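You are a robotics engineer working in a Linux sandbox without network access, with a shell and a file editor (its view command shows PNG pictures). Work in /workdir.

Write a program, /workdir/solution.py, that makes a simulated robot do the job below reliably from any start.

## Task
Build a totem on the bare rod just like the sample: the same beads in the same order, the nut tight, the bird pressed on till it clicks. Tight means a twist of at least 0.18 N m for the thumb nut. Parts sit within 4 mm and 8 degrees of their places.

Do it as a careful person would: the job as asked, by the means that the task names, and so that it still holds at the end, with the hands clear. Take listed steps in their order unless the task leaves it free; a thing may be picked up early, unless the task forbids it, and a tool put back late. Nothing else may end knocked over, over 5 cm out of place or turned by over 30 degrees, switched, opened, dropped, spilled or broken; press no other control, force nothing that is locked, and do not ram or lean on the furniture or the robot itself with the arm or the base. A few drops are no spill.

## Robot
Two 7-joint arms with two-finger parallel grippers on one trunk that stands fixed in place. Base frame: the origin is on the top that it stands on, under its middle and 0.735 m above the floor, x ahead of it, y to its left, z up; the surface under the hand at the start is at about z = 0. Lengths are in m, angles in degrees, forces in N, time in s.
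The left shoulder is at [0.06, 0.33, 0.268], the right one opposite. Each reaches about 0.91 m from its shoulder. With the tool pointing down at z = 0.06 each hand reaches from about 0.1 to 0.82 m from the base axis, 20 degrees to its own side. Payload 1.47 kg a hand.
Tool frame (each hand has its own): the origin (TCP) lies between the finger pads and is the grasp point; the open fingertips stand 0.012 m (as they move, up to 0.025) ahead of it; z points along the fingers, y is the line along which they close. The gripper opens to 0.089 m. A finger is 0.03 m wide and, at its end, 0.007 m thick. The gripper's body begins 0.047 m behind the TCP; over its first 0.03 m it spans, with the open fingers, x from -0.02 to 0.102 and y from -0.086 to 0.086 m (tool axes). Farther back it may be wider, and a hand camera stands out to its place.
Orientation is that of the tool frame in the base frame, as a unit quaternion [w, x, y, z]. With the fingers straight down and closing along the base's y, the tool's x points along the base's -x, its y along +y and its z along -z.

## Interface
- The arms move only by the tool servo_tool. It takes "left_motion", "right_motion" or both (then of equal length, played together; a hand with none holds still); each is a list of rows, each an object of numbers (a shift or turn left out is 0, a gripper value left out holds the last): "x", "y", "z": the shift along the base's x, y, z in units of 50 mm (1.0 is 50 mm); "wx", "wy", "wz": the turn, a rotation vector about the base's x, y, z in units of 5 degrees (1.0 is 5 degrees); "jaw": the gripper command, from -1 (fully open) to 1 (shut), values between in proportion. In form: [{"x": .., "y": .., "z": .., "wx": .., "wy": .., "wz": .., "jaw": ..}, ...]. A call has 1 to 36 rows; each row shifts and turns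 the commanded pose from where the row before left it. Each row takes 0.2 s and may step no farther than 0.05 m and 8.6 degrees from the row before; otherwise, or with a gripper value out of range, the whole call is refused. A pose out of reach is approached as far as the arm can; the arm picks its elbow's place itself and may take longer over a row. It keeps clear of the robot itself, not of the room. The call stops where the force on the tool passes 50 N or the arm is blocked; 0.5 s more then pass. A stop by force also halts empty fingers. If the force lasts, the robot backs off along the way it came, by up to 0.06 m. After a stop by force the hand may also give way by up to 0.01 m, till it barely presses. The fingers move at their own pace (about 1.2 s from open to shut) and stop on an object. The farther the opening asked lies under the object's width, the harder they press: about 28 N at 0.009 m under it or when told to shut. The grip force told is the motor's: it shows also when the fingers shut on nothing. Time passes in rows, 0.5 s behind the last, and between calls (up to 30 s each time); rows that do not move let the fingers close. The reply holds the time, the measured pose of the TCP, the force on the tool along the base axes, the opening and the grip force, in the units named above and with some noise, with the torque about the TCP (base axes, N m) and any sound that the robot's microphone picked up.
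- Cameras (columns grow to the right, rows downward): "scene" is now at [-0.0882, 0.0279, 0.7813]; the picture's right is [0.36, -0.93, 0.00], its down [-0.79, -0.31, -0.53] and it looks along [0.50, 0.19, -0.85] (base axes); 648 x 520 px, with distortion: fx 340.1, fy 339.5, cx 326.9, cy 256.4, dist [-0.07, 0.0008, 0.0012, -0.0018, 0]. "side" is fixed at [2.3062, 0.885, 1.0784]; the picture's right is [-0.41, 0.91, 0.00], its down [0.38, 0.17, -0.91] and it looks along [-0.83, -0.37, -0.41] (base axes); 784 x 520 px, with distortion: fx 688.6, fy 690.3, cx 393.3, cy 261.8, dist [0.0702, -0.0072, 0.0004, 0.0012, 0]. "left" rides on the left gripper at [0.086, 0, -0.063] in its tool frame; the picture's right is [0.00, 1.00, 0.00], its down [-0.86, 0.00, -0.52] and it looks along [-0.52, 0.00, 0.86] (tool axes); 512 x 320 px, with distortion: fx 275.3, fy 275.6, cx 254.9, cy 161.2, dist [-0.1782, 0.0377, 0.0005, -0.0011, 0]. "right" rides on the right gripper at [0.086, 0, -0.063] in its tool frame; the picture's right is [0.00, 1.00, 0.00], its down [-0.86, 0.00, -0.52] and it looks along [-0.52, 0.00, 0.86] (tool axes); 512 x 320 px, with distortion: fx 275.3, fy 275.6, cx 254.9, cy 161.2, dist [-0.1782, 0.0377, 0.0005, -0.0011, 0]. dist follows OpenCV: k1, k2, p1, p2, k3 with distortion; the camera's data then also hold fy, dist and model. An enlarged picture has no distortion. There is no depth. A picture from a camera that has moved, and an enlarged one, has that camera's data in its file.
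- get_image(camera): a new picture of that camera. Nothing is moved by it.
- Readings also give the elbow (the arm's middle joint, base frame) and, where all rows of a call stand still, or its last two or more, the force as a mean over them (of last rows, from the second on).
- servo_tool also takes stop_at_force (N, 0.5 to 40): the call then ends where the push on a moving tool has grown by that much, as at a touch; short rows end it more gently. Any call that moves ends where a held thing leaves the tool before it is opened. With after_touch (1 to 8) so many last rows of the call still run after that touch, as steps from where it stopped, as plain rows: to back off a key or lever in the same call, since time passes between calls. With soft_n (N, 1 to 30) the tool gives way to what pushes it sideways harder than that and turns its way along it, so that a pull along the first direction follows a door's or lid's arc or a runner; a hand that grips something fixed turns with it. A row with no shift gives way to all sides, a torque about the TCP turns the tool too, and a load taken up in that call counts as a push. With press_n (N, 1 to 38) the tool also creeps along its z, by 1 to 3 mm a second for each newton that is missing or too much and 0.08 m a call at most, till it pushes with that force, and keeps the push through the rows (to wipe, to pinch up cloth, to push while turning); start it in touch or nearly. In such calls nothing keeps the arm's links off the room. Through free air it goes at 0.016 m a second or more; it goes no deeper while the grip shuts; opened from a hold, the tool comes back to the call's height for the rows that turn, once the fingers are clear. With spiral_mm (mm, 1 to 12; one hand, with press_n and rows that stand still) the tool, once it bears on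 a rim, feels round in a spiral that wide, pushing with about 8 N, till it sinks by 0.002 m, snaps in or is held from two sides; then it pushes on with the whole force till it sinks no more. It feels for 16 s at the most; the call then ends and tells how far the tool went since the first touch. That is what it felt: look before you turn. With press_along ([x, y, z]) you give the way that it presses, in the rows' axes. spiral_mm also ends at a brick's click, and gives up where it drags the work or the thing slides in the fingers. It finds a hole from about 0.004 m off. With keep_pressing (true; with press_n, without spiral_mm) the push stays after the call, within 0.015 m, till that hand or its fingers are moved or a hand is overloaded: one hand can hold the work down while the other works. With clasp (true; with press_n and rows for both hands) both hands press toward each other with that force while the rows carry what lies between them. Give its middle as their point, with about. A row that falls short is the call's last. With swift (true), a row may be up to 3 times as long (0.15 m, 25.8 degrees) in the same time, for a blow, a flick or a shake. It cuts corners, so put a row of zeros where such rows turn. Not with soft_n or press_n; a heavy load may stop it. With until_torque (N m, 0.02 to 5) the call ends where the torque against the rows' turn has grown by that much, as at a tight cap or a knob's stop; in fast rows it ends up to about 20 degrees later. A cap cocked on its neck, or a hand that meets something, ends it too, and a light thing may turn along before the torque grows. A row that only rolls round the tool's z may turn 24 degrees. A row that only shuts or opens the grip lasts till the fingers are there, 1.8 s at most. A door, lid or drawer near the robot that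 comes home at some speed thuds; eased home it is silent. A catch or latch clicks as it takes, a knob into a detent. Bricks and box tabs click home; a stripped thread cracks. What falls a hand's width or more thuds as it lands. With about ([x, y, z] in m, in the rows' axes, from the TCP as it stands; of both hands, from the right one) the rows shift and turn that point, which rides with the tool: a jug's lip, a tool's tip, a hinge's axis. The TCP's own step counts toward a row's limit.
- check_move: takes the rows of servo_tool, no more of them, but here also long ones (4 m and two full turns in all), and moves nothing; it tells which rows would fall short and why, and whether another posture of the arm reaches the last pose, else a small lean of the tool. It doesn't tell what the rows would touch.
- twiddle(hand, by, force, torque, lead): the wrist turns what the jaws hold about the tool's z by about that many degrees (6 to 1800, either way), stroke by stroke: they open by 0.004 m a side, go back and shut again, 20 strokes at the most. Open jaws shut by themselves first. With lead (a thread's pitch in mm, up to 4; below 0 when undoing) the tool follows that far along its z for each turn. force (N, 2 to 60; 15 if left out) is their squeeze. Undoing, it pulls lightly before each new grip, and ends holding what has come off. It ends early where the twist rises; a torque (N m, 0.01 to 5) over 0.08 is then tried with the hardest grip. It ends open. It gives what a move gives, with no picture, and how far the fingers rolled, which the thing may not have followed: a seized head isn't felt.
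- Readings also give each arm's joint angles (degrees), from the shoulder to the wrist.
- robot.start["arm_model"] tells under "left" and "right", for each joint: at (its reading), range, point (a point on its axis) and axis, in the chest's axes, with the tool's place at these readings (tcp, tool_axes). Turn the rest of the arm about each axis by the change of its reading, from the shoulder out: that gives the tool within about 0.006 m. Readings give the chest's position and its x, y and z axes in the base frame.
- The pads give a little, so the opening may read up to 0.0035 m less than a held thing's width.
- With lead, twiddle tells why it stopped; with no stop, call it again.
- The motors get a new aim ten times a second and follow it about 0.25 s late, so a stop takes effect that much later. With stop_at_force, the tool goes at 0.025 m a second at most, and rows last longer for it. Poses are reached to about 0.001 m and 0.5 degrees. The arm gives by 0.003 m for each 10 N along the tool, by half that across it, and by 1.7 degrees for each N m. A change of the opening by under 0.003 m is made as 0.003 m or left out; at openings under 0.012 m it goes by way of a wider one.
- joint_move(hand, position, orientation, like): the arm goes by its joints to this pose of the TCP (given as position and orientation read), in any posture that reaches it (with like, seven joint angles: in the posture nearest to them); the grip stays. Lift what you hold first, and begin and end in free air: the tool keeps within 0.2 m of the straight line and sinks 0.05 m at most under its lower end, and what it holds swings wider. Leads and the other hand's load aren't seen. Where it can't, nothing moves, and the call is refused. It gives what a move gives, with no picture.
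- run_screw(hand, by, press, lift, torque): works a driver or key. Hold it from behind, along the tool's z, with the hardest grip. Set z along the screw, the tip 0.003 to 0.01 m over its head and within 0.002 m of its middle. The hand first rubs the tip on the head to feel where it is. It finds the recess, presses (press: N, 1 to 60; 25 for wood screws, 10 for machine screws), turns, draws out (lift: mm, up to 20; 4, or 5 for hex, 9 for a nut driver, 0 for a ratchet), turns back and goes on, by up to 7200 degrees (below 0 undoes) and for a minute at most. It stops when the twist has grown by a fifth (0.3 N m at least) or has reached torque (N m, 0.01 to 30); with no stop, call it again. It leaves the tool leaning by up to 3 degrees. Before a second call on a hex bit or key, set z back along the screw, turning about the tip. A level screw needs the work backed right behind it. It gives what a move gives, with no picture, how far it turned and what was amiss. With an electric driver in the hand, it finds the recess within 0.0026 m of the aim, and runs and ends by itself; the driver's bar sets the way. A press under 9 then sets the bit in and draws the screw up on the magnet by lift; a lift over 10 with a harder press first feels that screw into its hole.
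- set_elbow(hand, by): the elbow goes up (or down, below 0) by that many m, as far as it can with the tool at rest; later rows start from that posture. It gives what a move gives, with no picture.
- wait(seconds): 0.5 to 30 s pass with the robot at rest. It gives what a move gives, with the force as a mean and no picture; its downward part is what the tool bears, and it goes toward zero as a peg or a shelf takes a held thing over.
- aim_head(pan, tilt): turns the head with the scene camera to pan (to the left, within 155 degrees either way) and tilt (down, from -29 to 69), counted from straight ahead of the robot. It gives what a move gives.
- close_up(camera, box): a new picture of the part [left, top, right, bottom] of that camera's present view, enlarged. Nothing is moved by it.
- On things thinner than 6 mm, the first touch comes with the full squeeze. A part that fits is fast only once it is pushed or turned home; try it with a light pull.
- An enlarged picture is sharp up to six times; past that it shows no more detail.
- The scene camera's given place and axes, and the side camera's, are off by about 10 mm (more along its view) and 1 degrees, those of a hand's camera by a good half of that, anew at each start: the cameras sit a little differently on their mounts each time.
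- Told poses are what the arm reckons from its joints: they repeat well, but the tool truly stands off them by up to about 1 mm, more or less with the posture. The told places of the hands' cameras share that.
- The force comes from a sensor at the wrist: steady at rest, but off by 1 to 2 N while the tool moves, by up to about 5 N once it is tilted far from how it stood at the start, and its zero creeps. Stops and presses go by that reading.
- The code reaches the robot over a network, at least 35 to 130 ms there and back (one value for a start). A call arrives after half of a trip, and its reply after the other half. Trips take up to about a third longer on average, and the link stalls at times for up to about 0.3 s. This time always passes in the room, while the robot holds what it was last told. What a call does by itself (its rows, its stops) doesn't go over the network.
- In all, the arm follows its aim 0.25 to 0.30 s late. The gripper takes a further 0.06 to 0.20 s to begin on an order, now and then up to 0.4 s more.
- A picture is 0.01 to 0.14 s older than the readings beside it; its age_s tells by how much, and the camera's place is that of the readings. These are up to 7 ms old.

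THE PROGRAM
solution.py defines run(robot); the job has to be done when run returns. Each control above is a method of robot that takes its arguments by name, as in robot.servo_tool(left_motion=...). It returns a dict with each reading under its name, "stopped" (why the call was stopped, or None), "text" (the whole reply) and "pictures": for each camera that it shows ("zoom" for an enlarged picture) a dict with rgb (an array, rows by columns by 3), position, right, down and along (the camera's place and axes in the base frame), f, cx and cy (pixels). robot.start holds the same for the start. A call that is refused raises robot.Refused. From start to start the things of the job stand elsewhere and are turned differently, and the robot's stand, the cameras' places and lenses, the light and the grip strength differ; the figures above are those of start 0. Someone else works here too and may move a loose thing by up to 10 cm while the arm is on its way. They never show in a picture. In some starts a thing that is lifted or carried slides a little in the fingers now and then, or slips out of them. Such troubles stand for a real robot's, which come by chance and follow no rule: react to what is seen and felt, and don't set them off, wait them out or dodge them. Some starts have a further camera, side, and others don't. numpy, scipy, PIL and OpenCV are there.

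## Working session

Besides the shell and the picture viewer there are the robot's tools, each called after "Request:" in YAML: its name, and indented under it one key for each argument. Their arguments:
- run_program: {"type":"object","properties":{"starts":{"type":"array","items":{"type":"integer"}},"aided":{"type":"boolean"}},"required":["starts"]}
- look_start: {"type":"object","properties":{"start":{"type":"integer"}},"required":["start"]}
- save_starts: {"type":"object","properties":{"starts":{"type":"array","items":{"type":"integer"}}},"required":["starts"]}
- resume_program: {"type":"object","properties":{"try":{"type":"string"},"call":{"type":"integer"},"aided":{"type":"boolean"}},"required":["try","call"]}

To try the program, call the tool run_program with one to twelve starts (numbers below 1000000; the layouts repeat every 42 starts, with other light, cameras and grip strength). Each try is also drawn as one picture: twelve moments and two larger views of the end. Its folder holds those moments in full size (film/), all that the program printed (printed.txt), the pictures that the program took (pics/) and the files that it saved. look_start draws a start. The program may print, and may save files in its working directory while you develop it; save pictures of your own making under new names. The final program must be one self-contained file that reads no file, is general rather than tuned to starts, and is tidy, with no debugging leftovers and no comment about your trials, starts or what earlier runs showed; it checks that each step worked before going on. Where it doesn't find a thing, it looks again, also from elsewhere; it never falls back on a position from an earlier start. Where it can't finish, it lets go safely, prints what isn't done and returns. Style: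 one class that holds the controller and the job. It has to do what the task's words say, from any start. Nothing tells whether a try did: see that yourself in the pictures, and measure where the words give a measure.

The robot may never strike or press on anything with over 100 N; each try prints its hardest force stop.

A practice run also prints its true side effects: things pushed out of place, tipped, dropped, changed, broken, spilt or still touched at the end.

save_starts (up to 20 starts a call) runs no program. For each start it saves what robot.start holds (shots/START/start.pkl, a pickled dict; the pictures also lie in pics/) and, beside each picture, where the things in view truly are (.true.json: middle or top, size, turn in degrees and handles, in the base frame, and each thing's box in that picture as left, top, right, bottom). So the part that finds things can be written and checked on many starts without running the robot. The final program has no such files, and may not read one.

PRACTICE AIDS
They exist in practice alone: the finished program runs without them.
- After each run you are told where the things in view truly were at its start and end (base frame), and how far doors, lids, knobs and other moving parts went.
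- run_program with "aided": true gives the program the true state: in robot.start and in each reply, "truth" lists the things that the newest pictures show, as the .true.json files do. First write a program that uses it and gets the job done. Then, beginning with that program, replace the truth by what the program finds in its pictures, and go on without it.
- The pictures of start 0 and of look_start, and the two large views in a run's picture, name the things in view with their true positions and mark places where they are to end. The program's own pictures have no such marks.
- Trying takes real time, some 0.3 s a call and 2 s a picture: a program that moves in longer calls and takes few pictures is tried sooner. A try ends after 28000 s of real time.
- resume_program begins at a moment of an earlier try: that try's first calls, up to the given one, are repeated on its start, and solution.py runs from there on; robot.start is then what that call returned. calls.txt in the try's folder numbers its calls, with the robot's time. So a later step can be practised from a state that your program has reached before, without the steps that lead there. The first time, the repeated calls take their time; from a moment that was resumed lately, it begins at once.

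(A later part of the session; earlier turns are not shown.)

```bash
cd /workdir/dev; cat parts/30_kin.py parts/35_shapes.py
```

```text
    # ------------------------------------------------------------------ kinematics

    @staticmethod
    def turn(axis, degrees):
        """Rotation matrix (or a stack of them) about one coordinate axis."""
        angle = np.radians(np.asarray(degrees, float))
        return Rotation.from_rotvec(angle[..., None] * np.eye(3)["xyz".index(axis)]).as_matrix()

    @staticmethod
    def spin(before, after):
        """Rotation vector (or a stack of them) that turns one set of axes into another."""
        E = after @ np.swapaxes(before, -1, -2)
        sine = (E[..., [2, 0, 1], [1, 2, 0]] - E[..., [1, 2, 0], [2, 0, 1]]) / 2
        size = np.linalg.norm(sine, axis=-1, keepdims=True) + 1e-12
        return sine / size * np.arctan2(size, (np.trace(E, axis1=-2, axis2=-1)[..., None] - 1) / 2)

    def facing(self, yaw, tilt=0.0):
        """Tool axes with the fingers down, leaning by tilt toward the heading yaw; the camera looks that way."""
        return self.turn("z", yaw) @ self.turn("y", 180 - np.asarray(tilt, float))

    @staticmethod
    def balls_along(capsules):
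        """Rows of (x, y, z, radius) that fill the given capsules."""
        return np.vstack([np.linspace((*a, r), (*b, r), 2 + int(np.linalg.norm(np.subtract(a, b)) / r))
                          for a, b, r in capsules])

    def load_arm(self, hand):
        """The arm's model, turned back to the posture with all joints at zero."""
        model = self.robot.start["arm_model"][hand]
        chest = np.array(self.state["chest position"])
        axis = np.array(model["axis"]) / np.linalg.norm(model["axis"], axis=1, keepdims=True)
        told = Record(point=np.array(model["point"]) + chest, axis=axis)
        R, t = (part[0] for part in self.chain(told, -np.radians([model["at"]])))
        arm = Record(point=np.einsum("jab,jb->ja", R, told.point) + t, axis=np.einsum("jab,jb->ja", R, axis),
                     tcp=R[6] @ (model["tcp"] + chest) + t[6], tool=R[6] @ np.transpose(model["tool_axes"]),
                     range=np.radians(model["range"]))
        groups = [self.balls_along([capsule[1:]]) for capsule in self.LINKS]
        arm.link = np.concatenate([[capsule[0]] * len(group) for capsule, group in zip(self.LINKS, groups)])
        arm.balls = np.vstack(groups) * [1, np.sign(arm.axis[0, 2]), 1, 1] + [*arm.point[0], 0]
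        return arm

    @staticmethod
    def chain(arm, q):
        """Rotation and shift of each link for a stack of postures."""
        R, t = np.empty((len(q), 7, 3, 3)), np.empty((len(q), 7, 3))
        last_R, last_t = np.eye(3), np.zeros(3)
        for j in range(7):
            K = np.cross(np.eye(3), arm.axis[j])
            step = np.eye(3) + np.sin(q[:, j, None, None]) * K + (1 - np.cos(q[:, j, None, None])) * (K @ K)
            t[:, j] = last_t = last_t + (last_R @ (arm.point[j] - step @ arm.point[j])[..., None])[..., 0]
            R[:, j] = last_R = last_R @ step
        return R, t

    def forward(self, hand, q):
        """Tool position, tool axes and Jacobian for a stack of postures."""
        arm = self.arms[hand]
        R, t = self.chain(arm, q)
        p = R[:, 6] @ arm.tcp + t[:, 6]
        axis = (R @ arm.axis[..., None])[..., 0]
        lever = p[:, None] - (R @ arm.point[..., None])[..., 0] - t
        return p, R[:, 6] @ arm.tool, np.concatenate([np.cross(axis, lever), axis], axis=2).transpose(0, 2, 1)

    def newton(self, hand, q, p, R, damping, fixed_swivel=False):
        """One least-motion step toward the poses, as the robot's own servo takes it; also the error before it."""
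        at, axes, J = self.forward(hand, q)
        error = np.hstack([p - at, self.spin(axes, R)])
        if fixed_swivel:
            J[:, :, 2] = 0
        Jt = J.transpose(0, 2, 1)
        step = (Jt @ np.linalg.solve(J @ Jt + damping * np.eye(6), error[..., None]))[..., 0]
        return q + step / np.maximum(1, np.abs(step).max(axis=1, keepdims=True) / 0.5), np.linalg.norm(error, axis=1)

    def slack(self, hand, q):
        """Degrees left before a joint nears its end or the arm is stretched."""
        low, high = self.arms[hand].range.T
        to_end = np.degrees(np.minimum(q - low, high - q)).min(axis=-1)
        return np.minimum(to_end - 14, np.degrees(q[..., 3]) - 32)

    def postures(self, hand, p, R):
        """Postures with all sorts of elbow places that reach the poses, and the index of the pose of each."""
        arm = self.arms[hand]
        side = np.sign(arm.axis[0, 2])
        seeds = np.radians([[-swivel / 2, 25, swivel, 100, wrist, 70, 0] for swivel in (-110, -70, -35, 0, 35, 70, 110)
                            for wrist in (-40, 40)] + [[150 * s, -25, -150 * s, 100, 0, 70, 0] for s in (-1, 1)])
        index = np.repeat(np.arange(len(p)), len(seeds) + 1)
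        p, R = p[index], R[index]
        q = np.tile(np.vstack([seeds, self.joints(hand)]), (len(index) // (len(seeds) + 1), 1))
        reach = p - 0.25 * R[:, :, 2] - arm.point[0]
        aimed = np.arange(len(q)) % (len(seeds) + 1) < len(seeds)
        q[:, 0] += aimed * side * np.arctan2(reach[:, 1], reach[:, 0])
        twist = self.forward(hand, q)[1].transpose(0, 2, 1) @ R
        q[:, 6] += side * np.arctan2(twist[:, 1, 0] - twist[:, 0, 1], twist[:, 0, 0] + twist[:, 1, 1])
        for damping in [1e-2] * 8 + [1e-3] * 6 + [1e-5] * 6:
            q, error = self.newton(hand, q, p, R, damping, fixed_swivel=True)
        q = (q + np.pi) % (2 * np.pi) - np.pi
        good = (error < 1e-3) & (self.slack(hand, q) > 0)
        _, first = np.unique(np.c_[index, np.round(q * 4)][good], axis=0, return_index=True)
        return q[good][first], index[good][first]

    def follow(self, hand, q, p, R):
        """Postures along straight tool moves from q to the poses, and which of the moves the arm can make."""
        p0, R0, _ = self.forward(hand, q)
        spin = self.spin(R0, R)
        steps = int(max(np.linalg.norm(p - p0, axis=1).max() / 0.02, np.linalg.norm(spin, axis=1).max() / 0.12)) + 1
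        path, able = [q], np.ones(len(q), bool)
        for share in np.linspace(0, 1, steps + 1)[1:]:
            aim = p0 + share * (p - p0), Rotation.from_rotvec(share * spin).as_matrix() @ R0
            for _ in range(3):
                q, error = self.newton(hand, q, *aim, 1e-6)
            able &= (error < 1e-3) & (np.abs(q - path[-1]).max(axis=1) < 0.3)
            path.append(q)
        return np.stack(path, axis=1), able

    # ------------------------------------------------------------------ clearance

    @staticmethod
    def fingertip(opening):
        """How far the fingertips stand ahead of the TCP at this opening."""
        return 0.055 * np.sqrt(1 - (opening / 0.112 - 0.148) ** 2) - 0.030

    def hand_balls(self, opening, load):
        """Balls in the tool frame for the gripper and its load, and their links (6: palm, 7: fingers and load)."""
        tip, half = self.fingertip(opening), opening / 2
        fine = [(x, side * (half + 0.004), tip - back, 0.007)
                for side in (-1, 1) for x in (-0.01, 0.01) for back in (0.006, 0.02, 0.034)]
        fine += [(0, side * y, tip - back, 0.015)
                 for side in (-1, 1) for y, back in ((half + 0.013, 0.055), (0.04 + 0.38 * opening, 0.078))]
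        if load:
            fine.append((*load.position, load.kind.reach))
        return np.array(fine + list(self.PALM)), np.repeat([7, 6], [len(fine), len(self.PALM)])

    def body(self, hand, q, opening=None, load=None):
        """Centres and radii of the balls that cover an arm in a stack of postures, and their links."""
        arm = self.arms[hand]
        tool, tool_link = self.hand_balls(opening or self.opening(hand), load)
        link = np.r_[arm.link, tool_link]
        rest = np.vstack([arm.balls[:, :3], tool[:, :3] @ arm.tool.T + arm.tcp])
        R, t = self.chain(arm, q)
        centres = np.empty((len(q), len(link), 3))
        for j in range(7):
            mine = np.minimum(link, 6) == j
            centres[:, mine] = rest[mine] @ R[:, j].transpose(0, 2, 1) + t[:, j, None]
        return centres, np.r_[arm.balls[:, 3], tool[:, 3]], link

    def columns(self):
        """What stands on the table, as upright cylinders (name, x, y, radius, top)."""
        for name, thing in self.things.items():
            x, y, z = thing.position
            if name not in ("stand", "sample"):
                yield name, x, y, thing.kind.reach, z + (thing.kind.cloud @ thing.axes[2]).max()
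                continue
            yield "base", x, y, 0.067, self.BASE_TOP
            for corner in ((1, 1), (1, -1), (-1, 1), (-1, -1)):
                yield "base", *(thing.position + 0.043 * thing.axes @ (*corner, 0))[:2], 0.031, self.BASE_TOP
            if name == "sample" or "bird" in self.threaded:
                yield name, x, y, 0.03, self.TOTEM_TOP
            else:
                yield name, x, y, 0.006, self.ROD_TOP - 0.007
                yield name, x, y, 0.028, self.stack_top()

    @staticmethod
    def ball_gaps(centres, radii, others, other_radii):
        """Gap from each ball to the nearest of the other balls."""
        square = ((centres ** 2).sum(-1)[..., None] + (others ** 2).sum(-1)[..., None, :]
                  - 2 * centres @ np.swapaxes(others, -1, -2))
        return (np.sqrt(np.maximum(square, 0)) - other_radii).min(axis=-1) - radii

    def room_on_table(self, centres, radii, link, work=None, floor=0.0):
        """Gap from each ball to the table, or a floor above it, and what stands there. The fingers may touch the work."""
        x, y, z = np.moveaxis(centres, -1, 0)
        if not {"stand", "sample"} <= self.things.keys():
            floor = self.TOTEM_TOP
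        room = np.where((link < 2) | ((link == 7) & (floor == 0)), 1, z - radii - floor)
        for name, cx, cy, radius, top in self.columns():
            out, above = np.hypot(x - cx, y - cy) - radius, z - top
            gap = np.where((out > 0) & (above > 0), np.hypot(out, above), np.maximum(out, above)) - radii
            room = np.minimum(room, gap + ((link == 7) & (name == work or (name, work) == ("base", "stand"))))
        return room

    def clearance(self, hand, q, opening=None, load=None, **table):
        """Room to spare for each ball of the arm in each posture, beyond its margin."""
        shape = q.shape[:-1]
        centres, radii, link = self.body(hand, q.reshape(-1, 7), opening, load)
        room = self.room_on_table(centres, radii, link, **table)
        other = self.other(hand)
        others, other_radii, _ = self.body(other, self.joints(other)[None], load=self.held[other])
        robot = np.vstack([np.c_[others[0], other_radii + 0.02], self.balls_along(self.MAST)])
        robot = robot[robot[:, 3] > 0.03]
        room = np.minimum(room, self.ball_gaps(centres, radii, robot[:, :3], robot[:, 3]))
        for far, near in ((link > 5, link < 4), ((link == 4) | (link == 5), link < 2)):
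            room[:, far] = np.minimum(room[:, far], self.ball_gaps(centres[:, far], radii[far], centres[:, near], radii[near]))
        # The room beyond the table is unseen, so the arms stay near their bases and the work.
        known = np.array([*(arm.point[0, :2] for arm in self.arms.values()), (0.45, -0.1), (0.45, 0.25),
                          *(thing.position[:2] for thing in self.things.values())])
        room = np.minimum(room, 0.42 - 2 * radii - self.ball_gaps(centres[..., :2], radii, known, 0))
        return np.where(link == 0, 1, room - self.MARGINS[link]).reshape(*shape, -1)

    # ------------------------------------------------------------------ planning

    def route(self, hand, goal):
        """Postures to pass on a free way to the goal with the joints moving evenly, or None."""
        start = self.joints(hand)

        def room(q):
            return self.clearance(hand, q, load=self.held[hand], floor=0.05)

        need = np.minimum(0.02, room(np.array([start, goal])).min(axis=0) - 0.002)

        def free(a, b):
            steps = int(np.abs(a - b).max() / 0.05) + 2
            return all((room(np.linspace(a, b, steps)[first::4]) >= need).all() for first in range(min(4, steps)))

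        if free(start, goal):
            return [goal]
        ends = np.array([start, goal])
        p, R, _ = self.forward(hand, ends)
        raised = [self.follow(hand, ends, p + [0, 0, rise], R)[0][:, -1] for rise in (0.08, 0.16, 0.24, 0.32)]
        share = self.dice.uniform(0, 1, (600, 1))
        vias = start + share * (goal - start) + self.dice.normal(size=(600, 7)) * self.dice.uniform(0.1, 0.6, (600, 1))
        vias = np.vstack([*raised, vias])
        vias = vias[(self.slack(hand, vias) > -6) & (room(vias) >= np.maximum(need, 0.01)).all(axis=1)]
        detour = sum(np.linalg.norm((vias - end) * self.JOINT_EFFORT, axis=1) for end in ends)
        first, second = [], []
        for via in vias[np.argsort(detour)[:120]]:
            out, on = free(start, via), free(via, goal)
            if out and on:
                return [via, goal]
            if out or on:
                (first if out else second).append(via)
        pairs = sorted(((a, b) for a in first for b in second), key=lambda pair: np.linalg.norm(pair[0] - pair[1]))
        return next(([a, b, goal] for a, b in pairs[:120] if free(a, b)), None)

    def options(self, hand, poses, cost, opening=None, load=None, **table):
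        """Ways to take the tool straight through the poses, a list of (positions, axes) with a row for each choice.

        Yields the index of a choice and the posture that it starts from, the better ones first.
        """
        balls, link = self.hand_balls(opening or self.opening(hand), load)
        centres = np.array([p[:, None] + balls[:, :3] @ R.transpose(0, 2, 1) for p, R in poses])
        fits = (self.room_on_table(centres, balls[:, 3], link, **table) > self.MARGINS[link]).all(axis=(0, 2))
        for level in np.unique(cost[fits] // 2):
            choices = np.flatnonzero(fits & (cost // 2 == level))
            q, index = self.postures(hand, poses[-1][0][choices], poses[-1][1][choices])
            index, path, able = choices[index], q[:, None], True
            room, slack = np.full((2, len(q)), np.inf)
            for pose in [None, *poses[-2::-1]]:
                if not len(q):
                    break
                if pose:
                    path, able = self.follow(hand, q, pose[0][index], pose[1][index])
                room = np.minimum(room, self.clearance(hand, path[:, ::-2], opening, load, **table).min(axis=(1, 2)))
                slack, q = np.minimum(slack, self.slack(hand, path).min(axis=1)), path[:, -1]
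                effort = np.linalg.norm((q - self.joints(hand)) * self.JOINT_EFFORT, axis=1)
                price = cost[index] + 0.4 * effort + 80 * np.maximum(0.02 - room, 0) + 0.06 * np.maximum(12 - slack, 0)
                keep = np.argsort(price)
                keep = keep[(able & (room > 0) & (slack > 0))[keep]][:120]
                q, index, room, slack = q[keep], index[keep], room[keep], slack[keep]
            yield from zip(index[:5], q)

    def feasible(self, hand, poses, cost, **setting):
        return next(self.options(hand, poses, cost, **setting), None) is not None

    def go(self, hand, poses, cost, **setting):
        """Takes a hand to the start of the best way through the poses (see options). Gives the choice, or None."""
        for index, q in self.options(hand, poses, cost, **setting):
            way = self.route(hand, q)
            if way:
                self.travel(hand, way)
                return index
        return None

    def other(self, hand):
        return self.HANDS[hand == "left"]

    def park(self, hand):
        """Folds an arm up beside its shoulder, turned away from the work. True if it was moved."""
        shoulder = self.arms[hand].point[0]
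        heading, out = (grid.ravel() for grid in np.meshgrid(np.arange(-15, 100, 15.0), (0.25, 0.3)))
        yaw = heading * np.sign(shoulder[1])
        p = self.turn("z", yaw)[:, :, 0] * out[:, None] + [*shoulder[:2], 0.42]
        if np.linalg.norm(p - self.pose(hand)[0], axis=1).min() < 0.01:
            return False
        return self.go(hand, [(p, self.facing(yaw + 180))], np.abs(heading - 60) / 20) is not None

    def watch(self, hand, target, distances, pitches, yaws=range(0, 360, 20)):
        """Points a hand's camera at the target, preferring the first distance and pitch (from straight down)."""
        distance, pitch, yaw = (grid.ravel() for grid in np.meshgrid(distances, pitches, yaws))
        R = self.facing(yaw, pitch - self.CAMERA_PITCH)
        p = target - distance[:, None] * self.facing(yaw, pitch)[:, :, 2] - R @ self.CAMERA_PLACE
        cost = np.abs(distance - distances[0]) * 20 + np.abs(pitch - pitches[0]) / 10
        return self.go(hand, [(p, R)], cost, floor=0.06) is not None

    # ------------------------------------------------------------------ shapes

    @staticmethod
    def lathe(outline, sides=32):
        """Points on the body that an outline of (radius, height) sweeps around z."""
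        angle = np.linspace(0, 2 * np.pi, sides, endpoint=False)
        return np.vstack([np.c_[r * np.cos(angle), r * np.sin(angle), np.full(sides, z)] for r, z in outline])

    def catalogue(self):
        """Each kind of thing as a union of convex point clouds, with z along its hole or rod.

        ends are the circles (radius, height) that close the hole or the rod. Loose things are centred on their middle.
        """
        def loose(name, colour, parts, hole, ends=(-1, 1), grip=(0, 0, 0)):
            height = np.ptp(np.vstack(parts)[:, 2]) / 1000
            parts = [part / 1000 - [0, 0, height / 2] for part in parts]
            cloud = np.vstack(parts)
            return Record(name=name, colour=colour, parts=parts, ends=[(hole, end * height / 2) for end in ends],
                          cloud=cloud, heart=np.zeros(3), grip=np.array(grip), height=height, reach=np.hypot(*cloud.T[:2]).max())

        kinds = []
        for name, (colour, outline) in self.TURNED.items():
            if name not in self.ONE_WAY_UP:
                outline += tuple((r, 2 * outline[-1][1] - z) for r, z in outline[-2::-1])
            pieces, hole = ((outline[:2], outline[2:]), 0.0041) if name == "nut" else ((outline,), 0.00475)
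            kinds.append(loose(name, colour, [self.lathe(piece) for piece in pieces], hole))
        ball = self.lathe([(np.sin(a), np.cos(a)) for a in np.linspace(0, np.pi, 13)], 24)
        tail = [(x + side * 0.9, y, z + side * 1.2) for x, z in ((-17, 26), (-32.5, 38.5)) for y in (-7, 7) for side in (-1, 1)]
        kinds.append(loose("bird", "pink", [
            self.lathe(((9.5, 0), (9.5, 9), (7.5, 16))), ball * (18.7, 12, 11.3) @ self.turn("y", 12) + (0, 0, 26.5),
            ball * 7.8 + (13.8, 0, 38.7), np.array(tail)], 0.004, ends=(-1,), grip=(-0.002, 0, 0.012)))
        corners = np.array([(x, y, z) for x in (-1, 1) for y in (-1, 1) for z in (-1, 1)])
        half = np.array([self.BASE_SIDE, self.BASE_SIDE, self.BASE_TOP]) / 2
        block = np.vstack([corners * (half - 0.0027 * (1 - face)) + [0, 0, half[2]] for face in np.eye(3)])
        rod = self.lathe([(0.0039, self.BASE_TOP), (0.0037, self.ROD_TOP - 0.0007), (0.0032, self.ROD_TOP)], 16)
        tip = [(0.0032, self.ROD_TOP)]
        for name, parts, ends in (("sample", [block], []), ("stand", [block, rod], tip), ("rod", [rod], tip)):
            kinds.append(Record(name=name, colour="grey", parts=parts, ends=ends, heart=self.BASE_TOP * self.UP))
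        return {kind.name: kind for kind in kinds}
```

```bash
cd /workdir/dev; cat parts/40_sight.py
```

```text
    # ------------------------------------------------------------------ pictures

    def colour_gap(self, rgb, colour):
        """How far the hue and saturation of each pixel are from the named colour."""
        log = np.log(rgb + 6)
        near, far = (complex(*end) for end in self.COLOURS[colour])
        along = (log[..., 0] - log[..., 1] + 1j * (log[..., 2] - log[..., 1]) - near) / (far - near)
        return np.abs(along - along.real.clip(0, 1)) * abs(far - near)

    def develop(self, hand, picture):
        """A hand camera's picture, freed of distortion and colour cast, with a colour label for each pixel (-1: none)."""
        lens = np.array([[picture["f"], 0, picture["cx"]], [0, picture["fy"], picture["cy"]], [0, 0, 1]])
        size = (np.array(picture["rgb"].shape[1::-1]) * 1.2).astype(int)
        pinhole = np.array([[picture["f"], 0, size[0] / 2], [0, picture["f"], size[1] / 2], [0, 0, 1]])
        maps = cv2.initUndistortRectifyMap(lens, np.array(picture["dist"]), None, pinhole, size.tolist(), cv2.CV_32FC1)
        rgb = cv2.remap(picture["rgb"], *maps, cv2.INTER_CUBIC, borderMode=cv2.BORDER_REPLICATE).astype(np.float32)
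        rgb = cv2.GaussianBlur(rgb, (0, 0), 0.6)
        inside = cv2.erode(cv2.remap(np.ones(picture["rgb"].shape[:2], np.uint8), *maps, cv2.INTER_NEAREST), None) > 0
        if hand not in self.balance:
            wood = rgb[inside & (np.abs(np.log((rgb + 6) / (rgb[..., 1:2] + 6) / self.WOOD_TINT)) < 0.13).all(axis=2)]
            tint = np.median(np.vstack([(wood + 6) / (wood[:, 1:2] + 6), self.WOOD_TINT]), axis=0)
            self.balance[hand] = (self.WOOD_TINT / tint).astype(np.float32)
        rgb *= self.balance[hand]
        label = np.where(inside, np.argmin([self.colour_gap(rgb, colour) for colour in self.COLOURS], axis=0), -1)
        axes = Rotation.from_matrix(np.transpose([picture[key] for key in ("right", "down", "along")])).as_matrix()
        robot, loads = [self.balls_along(self.MAST)], {}
        for arm in self.HANDS:
            centres, radii, link = self.body(arm, self.joints(arm)[None])
            robot.append(np.c_[centres[0], radii][(link != 6) | (arm != hand)])
            if self.held[arm]:
                loads[self.held[arm].kind.name] = np.r_[self.carried(arm).position, self.held[arm].kind.reach]
        return Record(hand=hand, rgb=rgb, label=label.astype(np.int8), f=picture["f"], centre=size / 2,
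                      position=np.array(picture["position"]), axes=axes, robot=np.vstack(robot), loads=loads)

    def look(self, hand):
        return self.develop(hand, self.robot.get_image(camera=hand)["pictures"][hand])

    def camera(self, view):
        """The camera's place and axes, corrected for how it sits on its mount."""
        mount = self.mounts[view.hand]
        return view.position + view.axes @ mount[:3], view.axes @ cv2.Rodrigues(mount[3:])[0]

    def project(self, view, points):
        origin, axes = self.camera(view)
        local = (points - origin) @ axes
        return view.centre + view.f * local[..., :2] / np.maximum(local[..., 2:], 0.01)

    def ground(self, view, pixel, height):
        """The point at this height that a pixel shows."""
        origin, axes = self.camera(view)
        ray = axes @ np.r_[(pixel - view.centre) / view.f, 1]
        return origin + ray * (origin[2] - height) / max(-ray[2], 0.01)

    def labels(self, view, points):
        """The colour label that the picture has at each point, -1 where it is outside."""
        u, v = np.moveaxis(np.round(self.project(view, points)).astype(int), -1, 0)
        rows, columns = view.label.shape
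        return np.where((u >= 0) & (u < columns) & (v >= 0) & (v < rows), view.label[v % rows, u % columns], -1)

    @staticmethod
    def hidden(origin, points, balls):
        """Which points cannot be seen from the origin for the balls."""
        rays, centres = points - origin, balls[:, :3] - origin
        length = np.linalg.norm(rays, axis=1, keepdims=True)
        along = rays / length @ centres.T
        nearest = along.clip(0, length)
        return ((centres ** 2).sum(axis=1) - nearest * (2 * along - nearest) < balls[:, 3] ** 2).any(axis=1)

    def visible(self, view, points, name=None):
        """Which points of the named thing are in the picture, and not behind the robot, its load or a totem's beads."""
        origin = self.camera(view)[0]
        balls = [view.robot] + [ball for load, ball in view.loads.items() if load != name]
        seen = (self.labels(view, points) >= 0) & ~self.hidden(origin, points, np.vstack(balls))
        for tower, top in (("sample", self.TOTEM_TOP), ("stand", self.stack_top())):
            if tower in self.things and top > self.BASE_TOP:
                foot = self.things[tower].position
                beads = self.balls_along([(foot + [0, 0, self.BASE_TOP + 0.02], foot + [0, 0, top - 0.01], 0.028)])
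                seen &= (points[:, 2] > top) | ~self.hidden(origin, points, beads)
        return seen

    # ------------------------------------------------------------------ fitting shapes to pictures

    def outline(self, view, thing):
        """Visible points on a thing's silhouette and on the rim of its hole, their normals in the picture, and which are the rim's."""
        kind, origin = thing.kind, self.camera(view)[0]
        clouds = [thing.position + part @ thing.axes.T for part in kind.parts]
        solids = len(clouds)
        for radius, height in kind.ends:
            toward = (origin - thing.position) @ thing.axes - [0, 0, height]
            if toward[2] * np.sign(height) > 0.25 * np.linalg.norm(toward):
                clouds.append(thing.position + self.lathe([(radius, height)]) @ thing.axes.T)
        rings = []
        for cloud in clouds:
            pixels = self.project(view, cloud)
            order = cv2.convexHull(pixels.astype(np.float32), returnPoints=False).ravel()
            order = np.r_[order, order[0]]
            sides = np.diff(pixels[order], axis=0)
            lengths = np.linalg.norm(sides, axis=1) + 1e-9
            rings.append((cloud[order], pixels[order[:-1]], sides[:, ::-1] * [1, -1] / lengths[:, None], lengths))
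        found = []
        for index, (corners, _, normals, lengths) in enumerate(rings):
            run = np.r_[0, np.cumsum(lengths)]
            at = np.linspace(0, run[-1], int(np.clip(run[-1] / 2, 12, 160)), endpoint=False)
            side = np.searchsorted(run, at, "right") - 1
            share = ((at - run[side]) / lengths[side])[:, None]
            depth = np.linalg.norm(corners - origin, axis=1, keepdims=True)
            share = share * depth[side] / (share * depth[side] + (1 - share) * depth[side + 1])
            points = corners[side] + share * (corners[side + 1] - corners[side])
            pixels, free = self.project(view, points), np.ones(len(at), bool)
            for other, (_, starts, outward, _) in enumerate(rings[:solids]):
                if index != other and index < solids:
                    free &= (pixels @ outward.T - (starts * outward).sum(axis=1)).max(axis=1) > 1.5
            found.append((points[free], normals[side][free], np.full(free.sum(), index >= solids)))
        points, normals, rim = map(np.concatenate, zip(*found))
        seen = self.visible(view, points, kind.name)
        return points[seen], normals[seen], rim[seen]

    def edges(self, view, thing, span):
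        """Searches across the expected outline, span pixels either way, for the thing's edges in the picture."""
        points, normals, rim = self.outline(view, thing)
        if len(points) < 6:
            return None
        steps = np.arange(-span - 2.5, span + 2.6, 0.5)
        across = (self.project(view, points)[:, None] + steps[:, None] * normals[:, None]).astype(np.float32)
        rgb = cv2.remap(view.rgb, across, None, cv2.INTER_LINEAR, borderMode=cv2.BORDER_REPLICATE)
        gap = np.where(rim[:, None], 0.3 * np.log(rgb.sum(axis=2) + 20), self.colour_gap(rgb, thing.kind.colour))
        change = np.linalg.norm(rgb[:, 6:-4] - rgb[:, 4:-6], axis=2)
        agreement = ((gap[:, 10:] + gap[:, 8:-2] - gap[:, :-10] - gap[:, 2:-8]) / 0.25).clip(0.15, 1)
        if thing.kind.name in ("stand", "rod"):
            agreement[points[:, 2] > 2 * self.BASE_TOP] = 1
        steps = steps[5:-5]
        best = np.argmax(change * agreement * np.exp(-0.5 * (steps / span) ** 2), axis=1).clip(1, len(steps) - 2)
        rows = np.arange(len(points))
        low, peak, high = (change[rows, best + k] for k in (-1, 0, 1))
        offset = steps[best] + (0.25 * (high - low) / np.maximum(2 * peak - low - high, 1e-6)).clip(-0.5, 0.5)
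        contrast = np.linalg.norm(rgb[rows, best + 8] - rgb[rows, best + 2], axis=1) / (rgb[rows, best + 5].mean(axis=1) + 20)
        weight = (contrast / 0.18).clip(0, 1) * np.sqrt(agreement[rows, best])
        return Record(points=points, normals=normals, rim=rim, offset=offset, weight=weight)

    def adjust(self, things, views, spans, mounts=False):
        """Shifts and turns the things, and on request the cameras' mounts, till their outlines meet the pictures' edges.

        A thing's leeway tells how far it may be off, and spans how many pixels each round searches.
        """
        count = len(things)
        mount_leeway = np.repeat([0.005, 0.012], 3) if mounts else np.full(6, 1e-9)
        stiffness = np.diag(np.concatenate([thing.leeway for thing in things] + [mount_leeway] * 2) ** -2.0)
        moved = np.r_[np.zeros(6 * count), *(self.mounts[hand] * mounts for hand in self.HANDS)]
        for span in spans:
            rows, offsets, weights = [], [], []
            for view in views:
                origin, axes = self.camera(view)
                column = 6 * (count + self.HANDS.index(view.hand))
                for index, thing in enumerate(things):
                    edge = self.edges(view, thing, span)
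                    if edge:
                        local = (edge.points - origin) @ axes
                        pull = np.c_[edge.normals, -(edge.normals * local[:, :2]).sum(axis=1) / local[:, 2]] * view.f / local[:, 2:]
                        row = np.zeros((len(local), len(moved)))
                        row[:, 6 * index:6 * index + 6] = np.c_[pull @ axes.T, np.cross(edge.points - thing.position, pull @ axes.T)]
                        row[:, column:column + 6] = -np.c_[pull, np.cross(local, pull)]
                        # Blur makes a whole outline look a little wider or narrower, so its size counts for little.
                        mean = 0.93 * np.outer(~edge.rim, edge.weight * ~edge.rim) / (edge.weight @ ~edge.rim + 1e-6)
                        rows.append(row - mean @ row)
                        offsets.append(edge.offset - mean @ edge.offset)
                        weights.append(edge.weight)
            if not rows:
                return
            J, offset, weight = map(np.concatenate, (rows, offsets, weights))
            step = np.zeros(len(moved))
            for scale in (span, span / 2, span / 4, span / 4):
                trusted = J.T * weight / (1 + ((offset - J @ step) / scale) ** 2) ** 2
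                step = np.linalg.solve(trusted @ J + stiffness, trusted @ offset - stiffness @ moved)
            moved += step
            for thing, change in zip(things, step.reshape(-1, 6)):
                thing.position = thing.position + change[:3]
                thing.axes = cv2.Rodrigues(change[3:])[0] @ thing.axes
            if mounts:
                self.mounts = dict(zip(self.HANDS, moved[-12:].reshape(2, 6).copy()))

    def match(self, thing, views, blur=1.2):
        """How well the pictures bear out a thing's outline, hole and colour, from 0 to 1; 0 if they do not show it."""
        scores, sizes = [0], [1e-3]
        for view in views:
            within = blur * max(1, 0.0009 * view.f / np.linalg.norm(thing.position - view.position))
            edge = self.edges(view, thing, 2 * within)
            if edge and (~edge.rim).sum() > 8:
                met = edge.weight / (1 + (edge.offset / within) ** 4)
                inner = 0.7 * edge.points + 0.3 * (thing.position + thing.kind.heart @ thing.axes.T)
                coloured = np.mean(self.labels(view, inner[~edge.rim]) == list(self.COLOURS).index(thing.kind.colour))
                hole = met[edge.rim].mean() if edge.rim.sum() > 3 and thing.kind.name != "stand" else 0.8
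                scores.append(met[~edge.rim].mean() * min(1, 0.3 + coloured + (thing.kind.name == "rod")) * (0.4 + 0.6 * hole))
                sizes.append(len(met))
        return np.average(scores, weights=sizes)

    def best_fit(self, guesses, views, keep=3, spans=(6, 4, 2.5, 2, 2)):
        """Fits the most promising of the guesses at a thing's pose. Gives the best one, with its match as score."""
        if len(guesses) > keep:
            guesses = sorted(guesses, key=lambda guess: -self.match(guess, views, blur=3))[:keep]
        for guess in guesses:
            self.adjust([guess], views, spans)
            guess.score = self.match(guess, views)
        return max(guesses, key=lambda guess: guess.score)

    # ------------------------------------------------------------------ finding things

    def grey_blocks(self, views):
        """The things on the table that look most like a totem's base."""
        cell = 0.005
        x, y = np.meshgrid(np.arange(0, 0.95, cell), np.arange(-0.5, 0.85, cell), indexing="ij")
        grid = np.c_[x.ravel(), y.ravel(), np.full(x.size, self.BASE_TOP)]
        seen = np.array([self.visible(view, grid) for view in views])
        grey = np.array([self.labels(view, grid) == self.GREY for view in views]) & seen
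        seen, grey = (votes.sum(axis=0).reshape(x.shape).astype(np.float32) for votes in (seen, grey))
        radius = np.hypot(*np.mgrid[-26:27, -26:27]) * cell

        def share(patch):
            patch = (patch / patch.sum()).astype(np.float32)
            return cv2.filter2D(grey, -1, patch) / (cv2.filter2D(seen, -1, patch) + 0.05)

        response = (share(radius < 0.06) - share((radius > 0.095) & (radius < 0.13))).ravel()
        blocks = []
        while response.max() > 0.25 and len(blocks) < 8:
            foot, greyness = grid[response.argmax()] * [1, 1, 0], response.max()
            response[np.linalg.norm(grid[:, :2] - foot[:2], axis=1) < 0.11] = 0
            guesses = [self.thing("sample", foot, self.turn("z", yaw)) for yaw in range(0, 90, 15)]
            for guess in guesses:
                self.adjust([guess], views, (12, 8))
            blocks.append(self.best_fit(guesses, views))
            blocks[-1].greyness = greyness
        return [block for block in blocks if block.score > 0.2]

    def colourful(self, block, views):
        """The share of the height above a block at which the pictures show colour."""
        shares = []
        for shift in np.mgrid[-1:2, -1:2, :1].reshape(3, -1).T * 0.012:
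            rod = block.position + shift + np.outer(np.arange(0.07, 0.32, 0.005), self.UP)
            labels = np.concatenate([self.labels(view, rod)[self.visible(view, rod)] for view in views])
            shares.append((labels > self.GREY).sum() / (len(labels) + 5))
        return max(shares)

    def find_towers(self, views):
        """Notes where the stand is, and the sample if that is not known yet. True if both are known then."""
        blocks = self.grey_blocks(views)
        if "sample" not in self.things:
            sample = max(blocks, key=lambda block: self.colourful(block, views), default=None)
            if sample is None or self.colourful(sample, views) < 0.5:
                return False
            self.things["sample"] = sample
        stands = [self.best_fit([self.thing("stand", block.position, block.axes)], views) for block in blocks
                  if block.greyness > 0.7 and np.linalg.norm(block.position - self.things["sample"].position) > 0.1]
        stand = max(stands, key=lambda stand: stand.score, default=None)
        if stand is None or stand.score < 0.37:
            return False
        self.things["stand"] = stand
        return True

    def spots(self, views, kind):
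        """Patches of a kind's colour and about its size over the table, as (view, pixel), the largest of each place."""
        found = []
        for view in views:
            mask = view.label == list(self.COLOURS).index(kind.colour)
            if kind.colour == "grey":
                mask &= view.rgb[..., 2] > 1.15 * np.median(view.rgb[view.label == self.WOOD, 2])
            mask = cv2.morphologyEx(mask.astype(np.uint8), cv2.MORPH_OPEN, np.ones((3, 3), np.uint8))
            _, _, stats, middles = cv2.connectedComponentsWithStats(mask)
            for area, pixel in zip(stats[1:, cv2.CC_STAT_AREA], middles[1:]):
                point = self.ground(view, pixel, 0.016)
                full = np.pi * (view.f * kind.reach / ((point - view.position) @ view.axes[:, 2])) ** 2
                if 0.15 < area / full < 2.5 and self.on_table(point) and self.visible(view, point[None])[0]:
                    found.append((area, point, view, pixel))
        spots = []
        for _, point, view, pixel in sorted(found, key=lambda spot: -spot[0]):
            if all(np.linalg.norm(point - spot[0]) > 0.012 for spot in spots):
                spots.append((point, view, pixel))
        return [spot[1:] for spot in spots]

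    @staticmethod
    def on_table(point):
        return -0.1 < point[0] < 0.95 and -0.6 < point[1] < 0.85

    def rest_poses(self, name, tumbled):
        """Axes and leeway for each way in which a thing lies as laid out, or in which it may lie after a fall."""
        bird = name == "bird"
        poses = [(84, roll, self.RESTING) for roll in (0, 180)] if bird else [(0, 0, self.RESTING)]
        if tumbled:
            one_way = name in self.ONE_WAY_UP
            poses += [(180 * (not bird), 0, self.RESTING)] * one_way
            poses += [(tilt, roll, self.LEANING) for tilt in (30, 55, 75, 90, 105, 125, 150)[:7 if one_way else 4]
                      for roll in ((0, 90, 180, 270) if bird else (0,))]
        return [(self.turn("z", yaw) @ self.turn("x", tilt) @ self.turn("z", roll), leeway)
                for tilt, roll, leeway in poses for yaw in (range(0, 360, 20) if bird or tilt % 180 else (0,))]

    def support(self, point):
        """The height of what lies under a point: the stand's base or the table."""
        stand = self.things["stand"]
        return self.BASE_TOP * (np.abs((point - stand.position) @ stand.axes)[:2].max() < self.BASE_SIDE / 2)

    def identify(self, names, views, tumbled=False):
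        """Looks for the named loose things in the pictures and notes their poses. Gives the names of those not found."""
        fits = []
        for name in names:
            for view, pixel in self.spots(views, self.kinds[name]):
                for level in {0, self.support(self.ground(view, pixel, self.BASE_TOP + 0.016)) * tumbled}:
                    guesses = [self.thing(name, self.ground(view, pixel, level - (self.kinds[name].cloud @ axes[2]).min()), axes, leeway)
                               for axes, leeway in self.rest_poses(name, tumbled)]
                    if not self.taken(guesses[0].position, names) and self.support(guesses[0].position) == level:
                        fits.append(self.best_fit(guesses, views, keep=10 if tumbled else 3))
        missing = list(names)
        for fit in sorted(fits, key=lambda fit: -fit.score):
            if fit.score > self.GOOD_MATCH and fit.kind.name in missing and not self.taken(fit.position, missing):
                self.things[fit.kind.name] = fit
                missing.remove(fit.kind.name)
        return missing

    def taken(self, point, ignored):
        """Whether another known thing is at this place."""
        return any(np.linalg.norm((point - thing.position)[:2]) < 0.02 for name, thing in self.things.items() if name not in ignored)

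    def read_totem(self, tower, view):
        """The names of the beads on a tower's rod, from the bottom up: the stack that best explains a side view."""
        foot, origin = self.things[tower].position, self.camera(view)[0]

        def agreement(stack):
            painted = np.full(view.label.shape, -2, np.int8)
            for kind, middle in sorted(stack, key=lambda bead: -np.linalg.norm(bead[1] - origin)):
                hull = cv2.convexHull(np.round(16 * self.project(view, middle + kind.cloud)).astype(np.int32))
                cv2.fillConvexPoly(painted, hull, list(self.COLOURS).index(kind.colour), shift=4)
            return np.count_nonzero(painted == view.label), np.count_nonzero(painted >= 0)

        def grown(stack, level):
            right, painted = agreement(stack)
            best = right - 0.4 * painted, [kind.name for kind, _ in stack]
            for kind in [self.kinds[name] for name in self.TURNED if name not in best[1] + ["nut"]]:
                bead = kind, foot + (level + kind.height / 2) * self.UP
                if level + kind.height < self.ROD_TOP and np.dot(agreement([bead]), (1, -0.12)) > 0:
                    best = max(best, grown(stack + [bead], level + kind.height))
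            return best

        return max(grown([], self.BASE_TOP + error) for error in (-0.004, 0, 0.004))[1]

    def stack_top(self, names=None):
        """The height up to which the named things, or those threaded so far, cover a rod."""
        return self.BASE_TOP + sum(self.kinds[name].height for name in (self.threaded if names is None else names))

    def thing(self, name, position, axes, leeway=RESTING):
        return Record(kind=self.kinds[name], position=position, axes=axes, leeway=leeway)

    def carried(self, hand):
        """What a hand holds, as a thing in the base frame."""
        p, R = self.pose(hand)
        load = self.held[hand]
        return self.thing(load.kind.name, p + R @ load.position, R @ load.axes, self.SLIDING)
```

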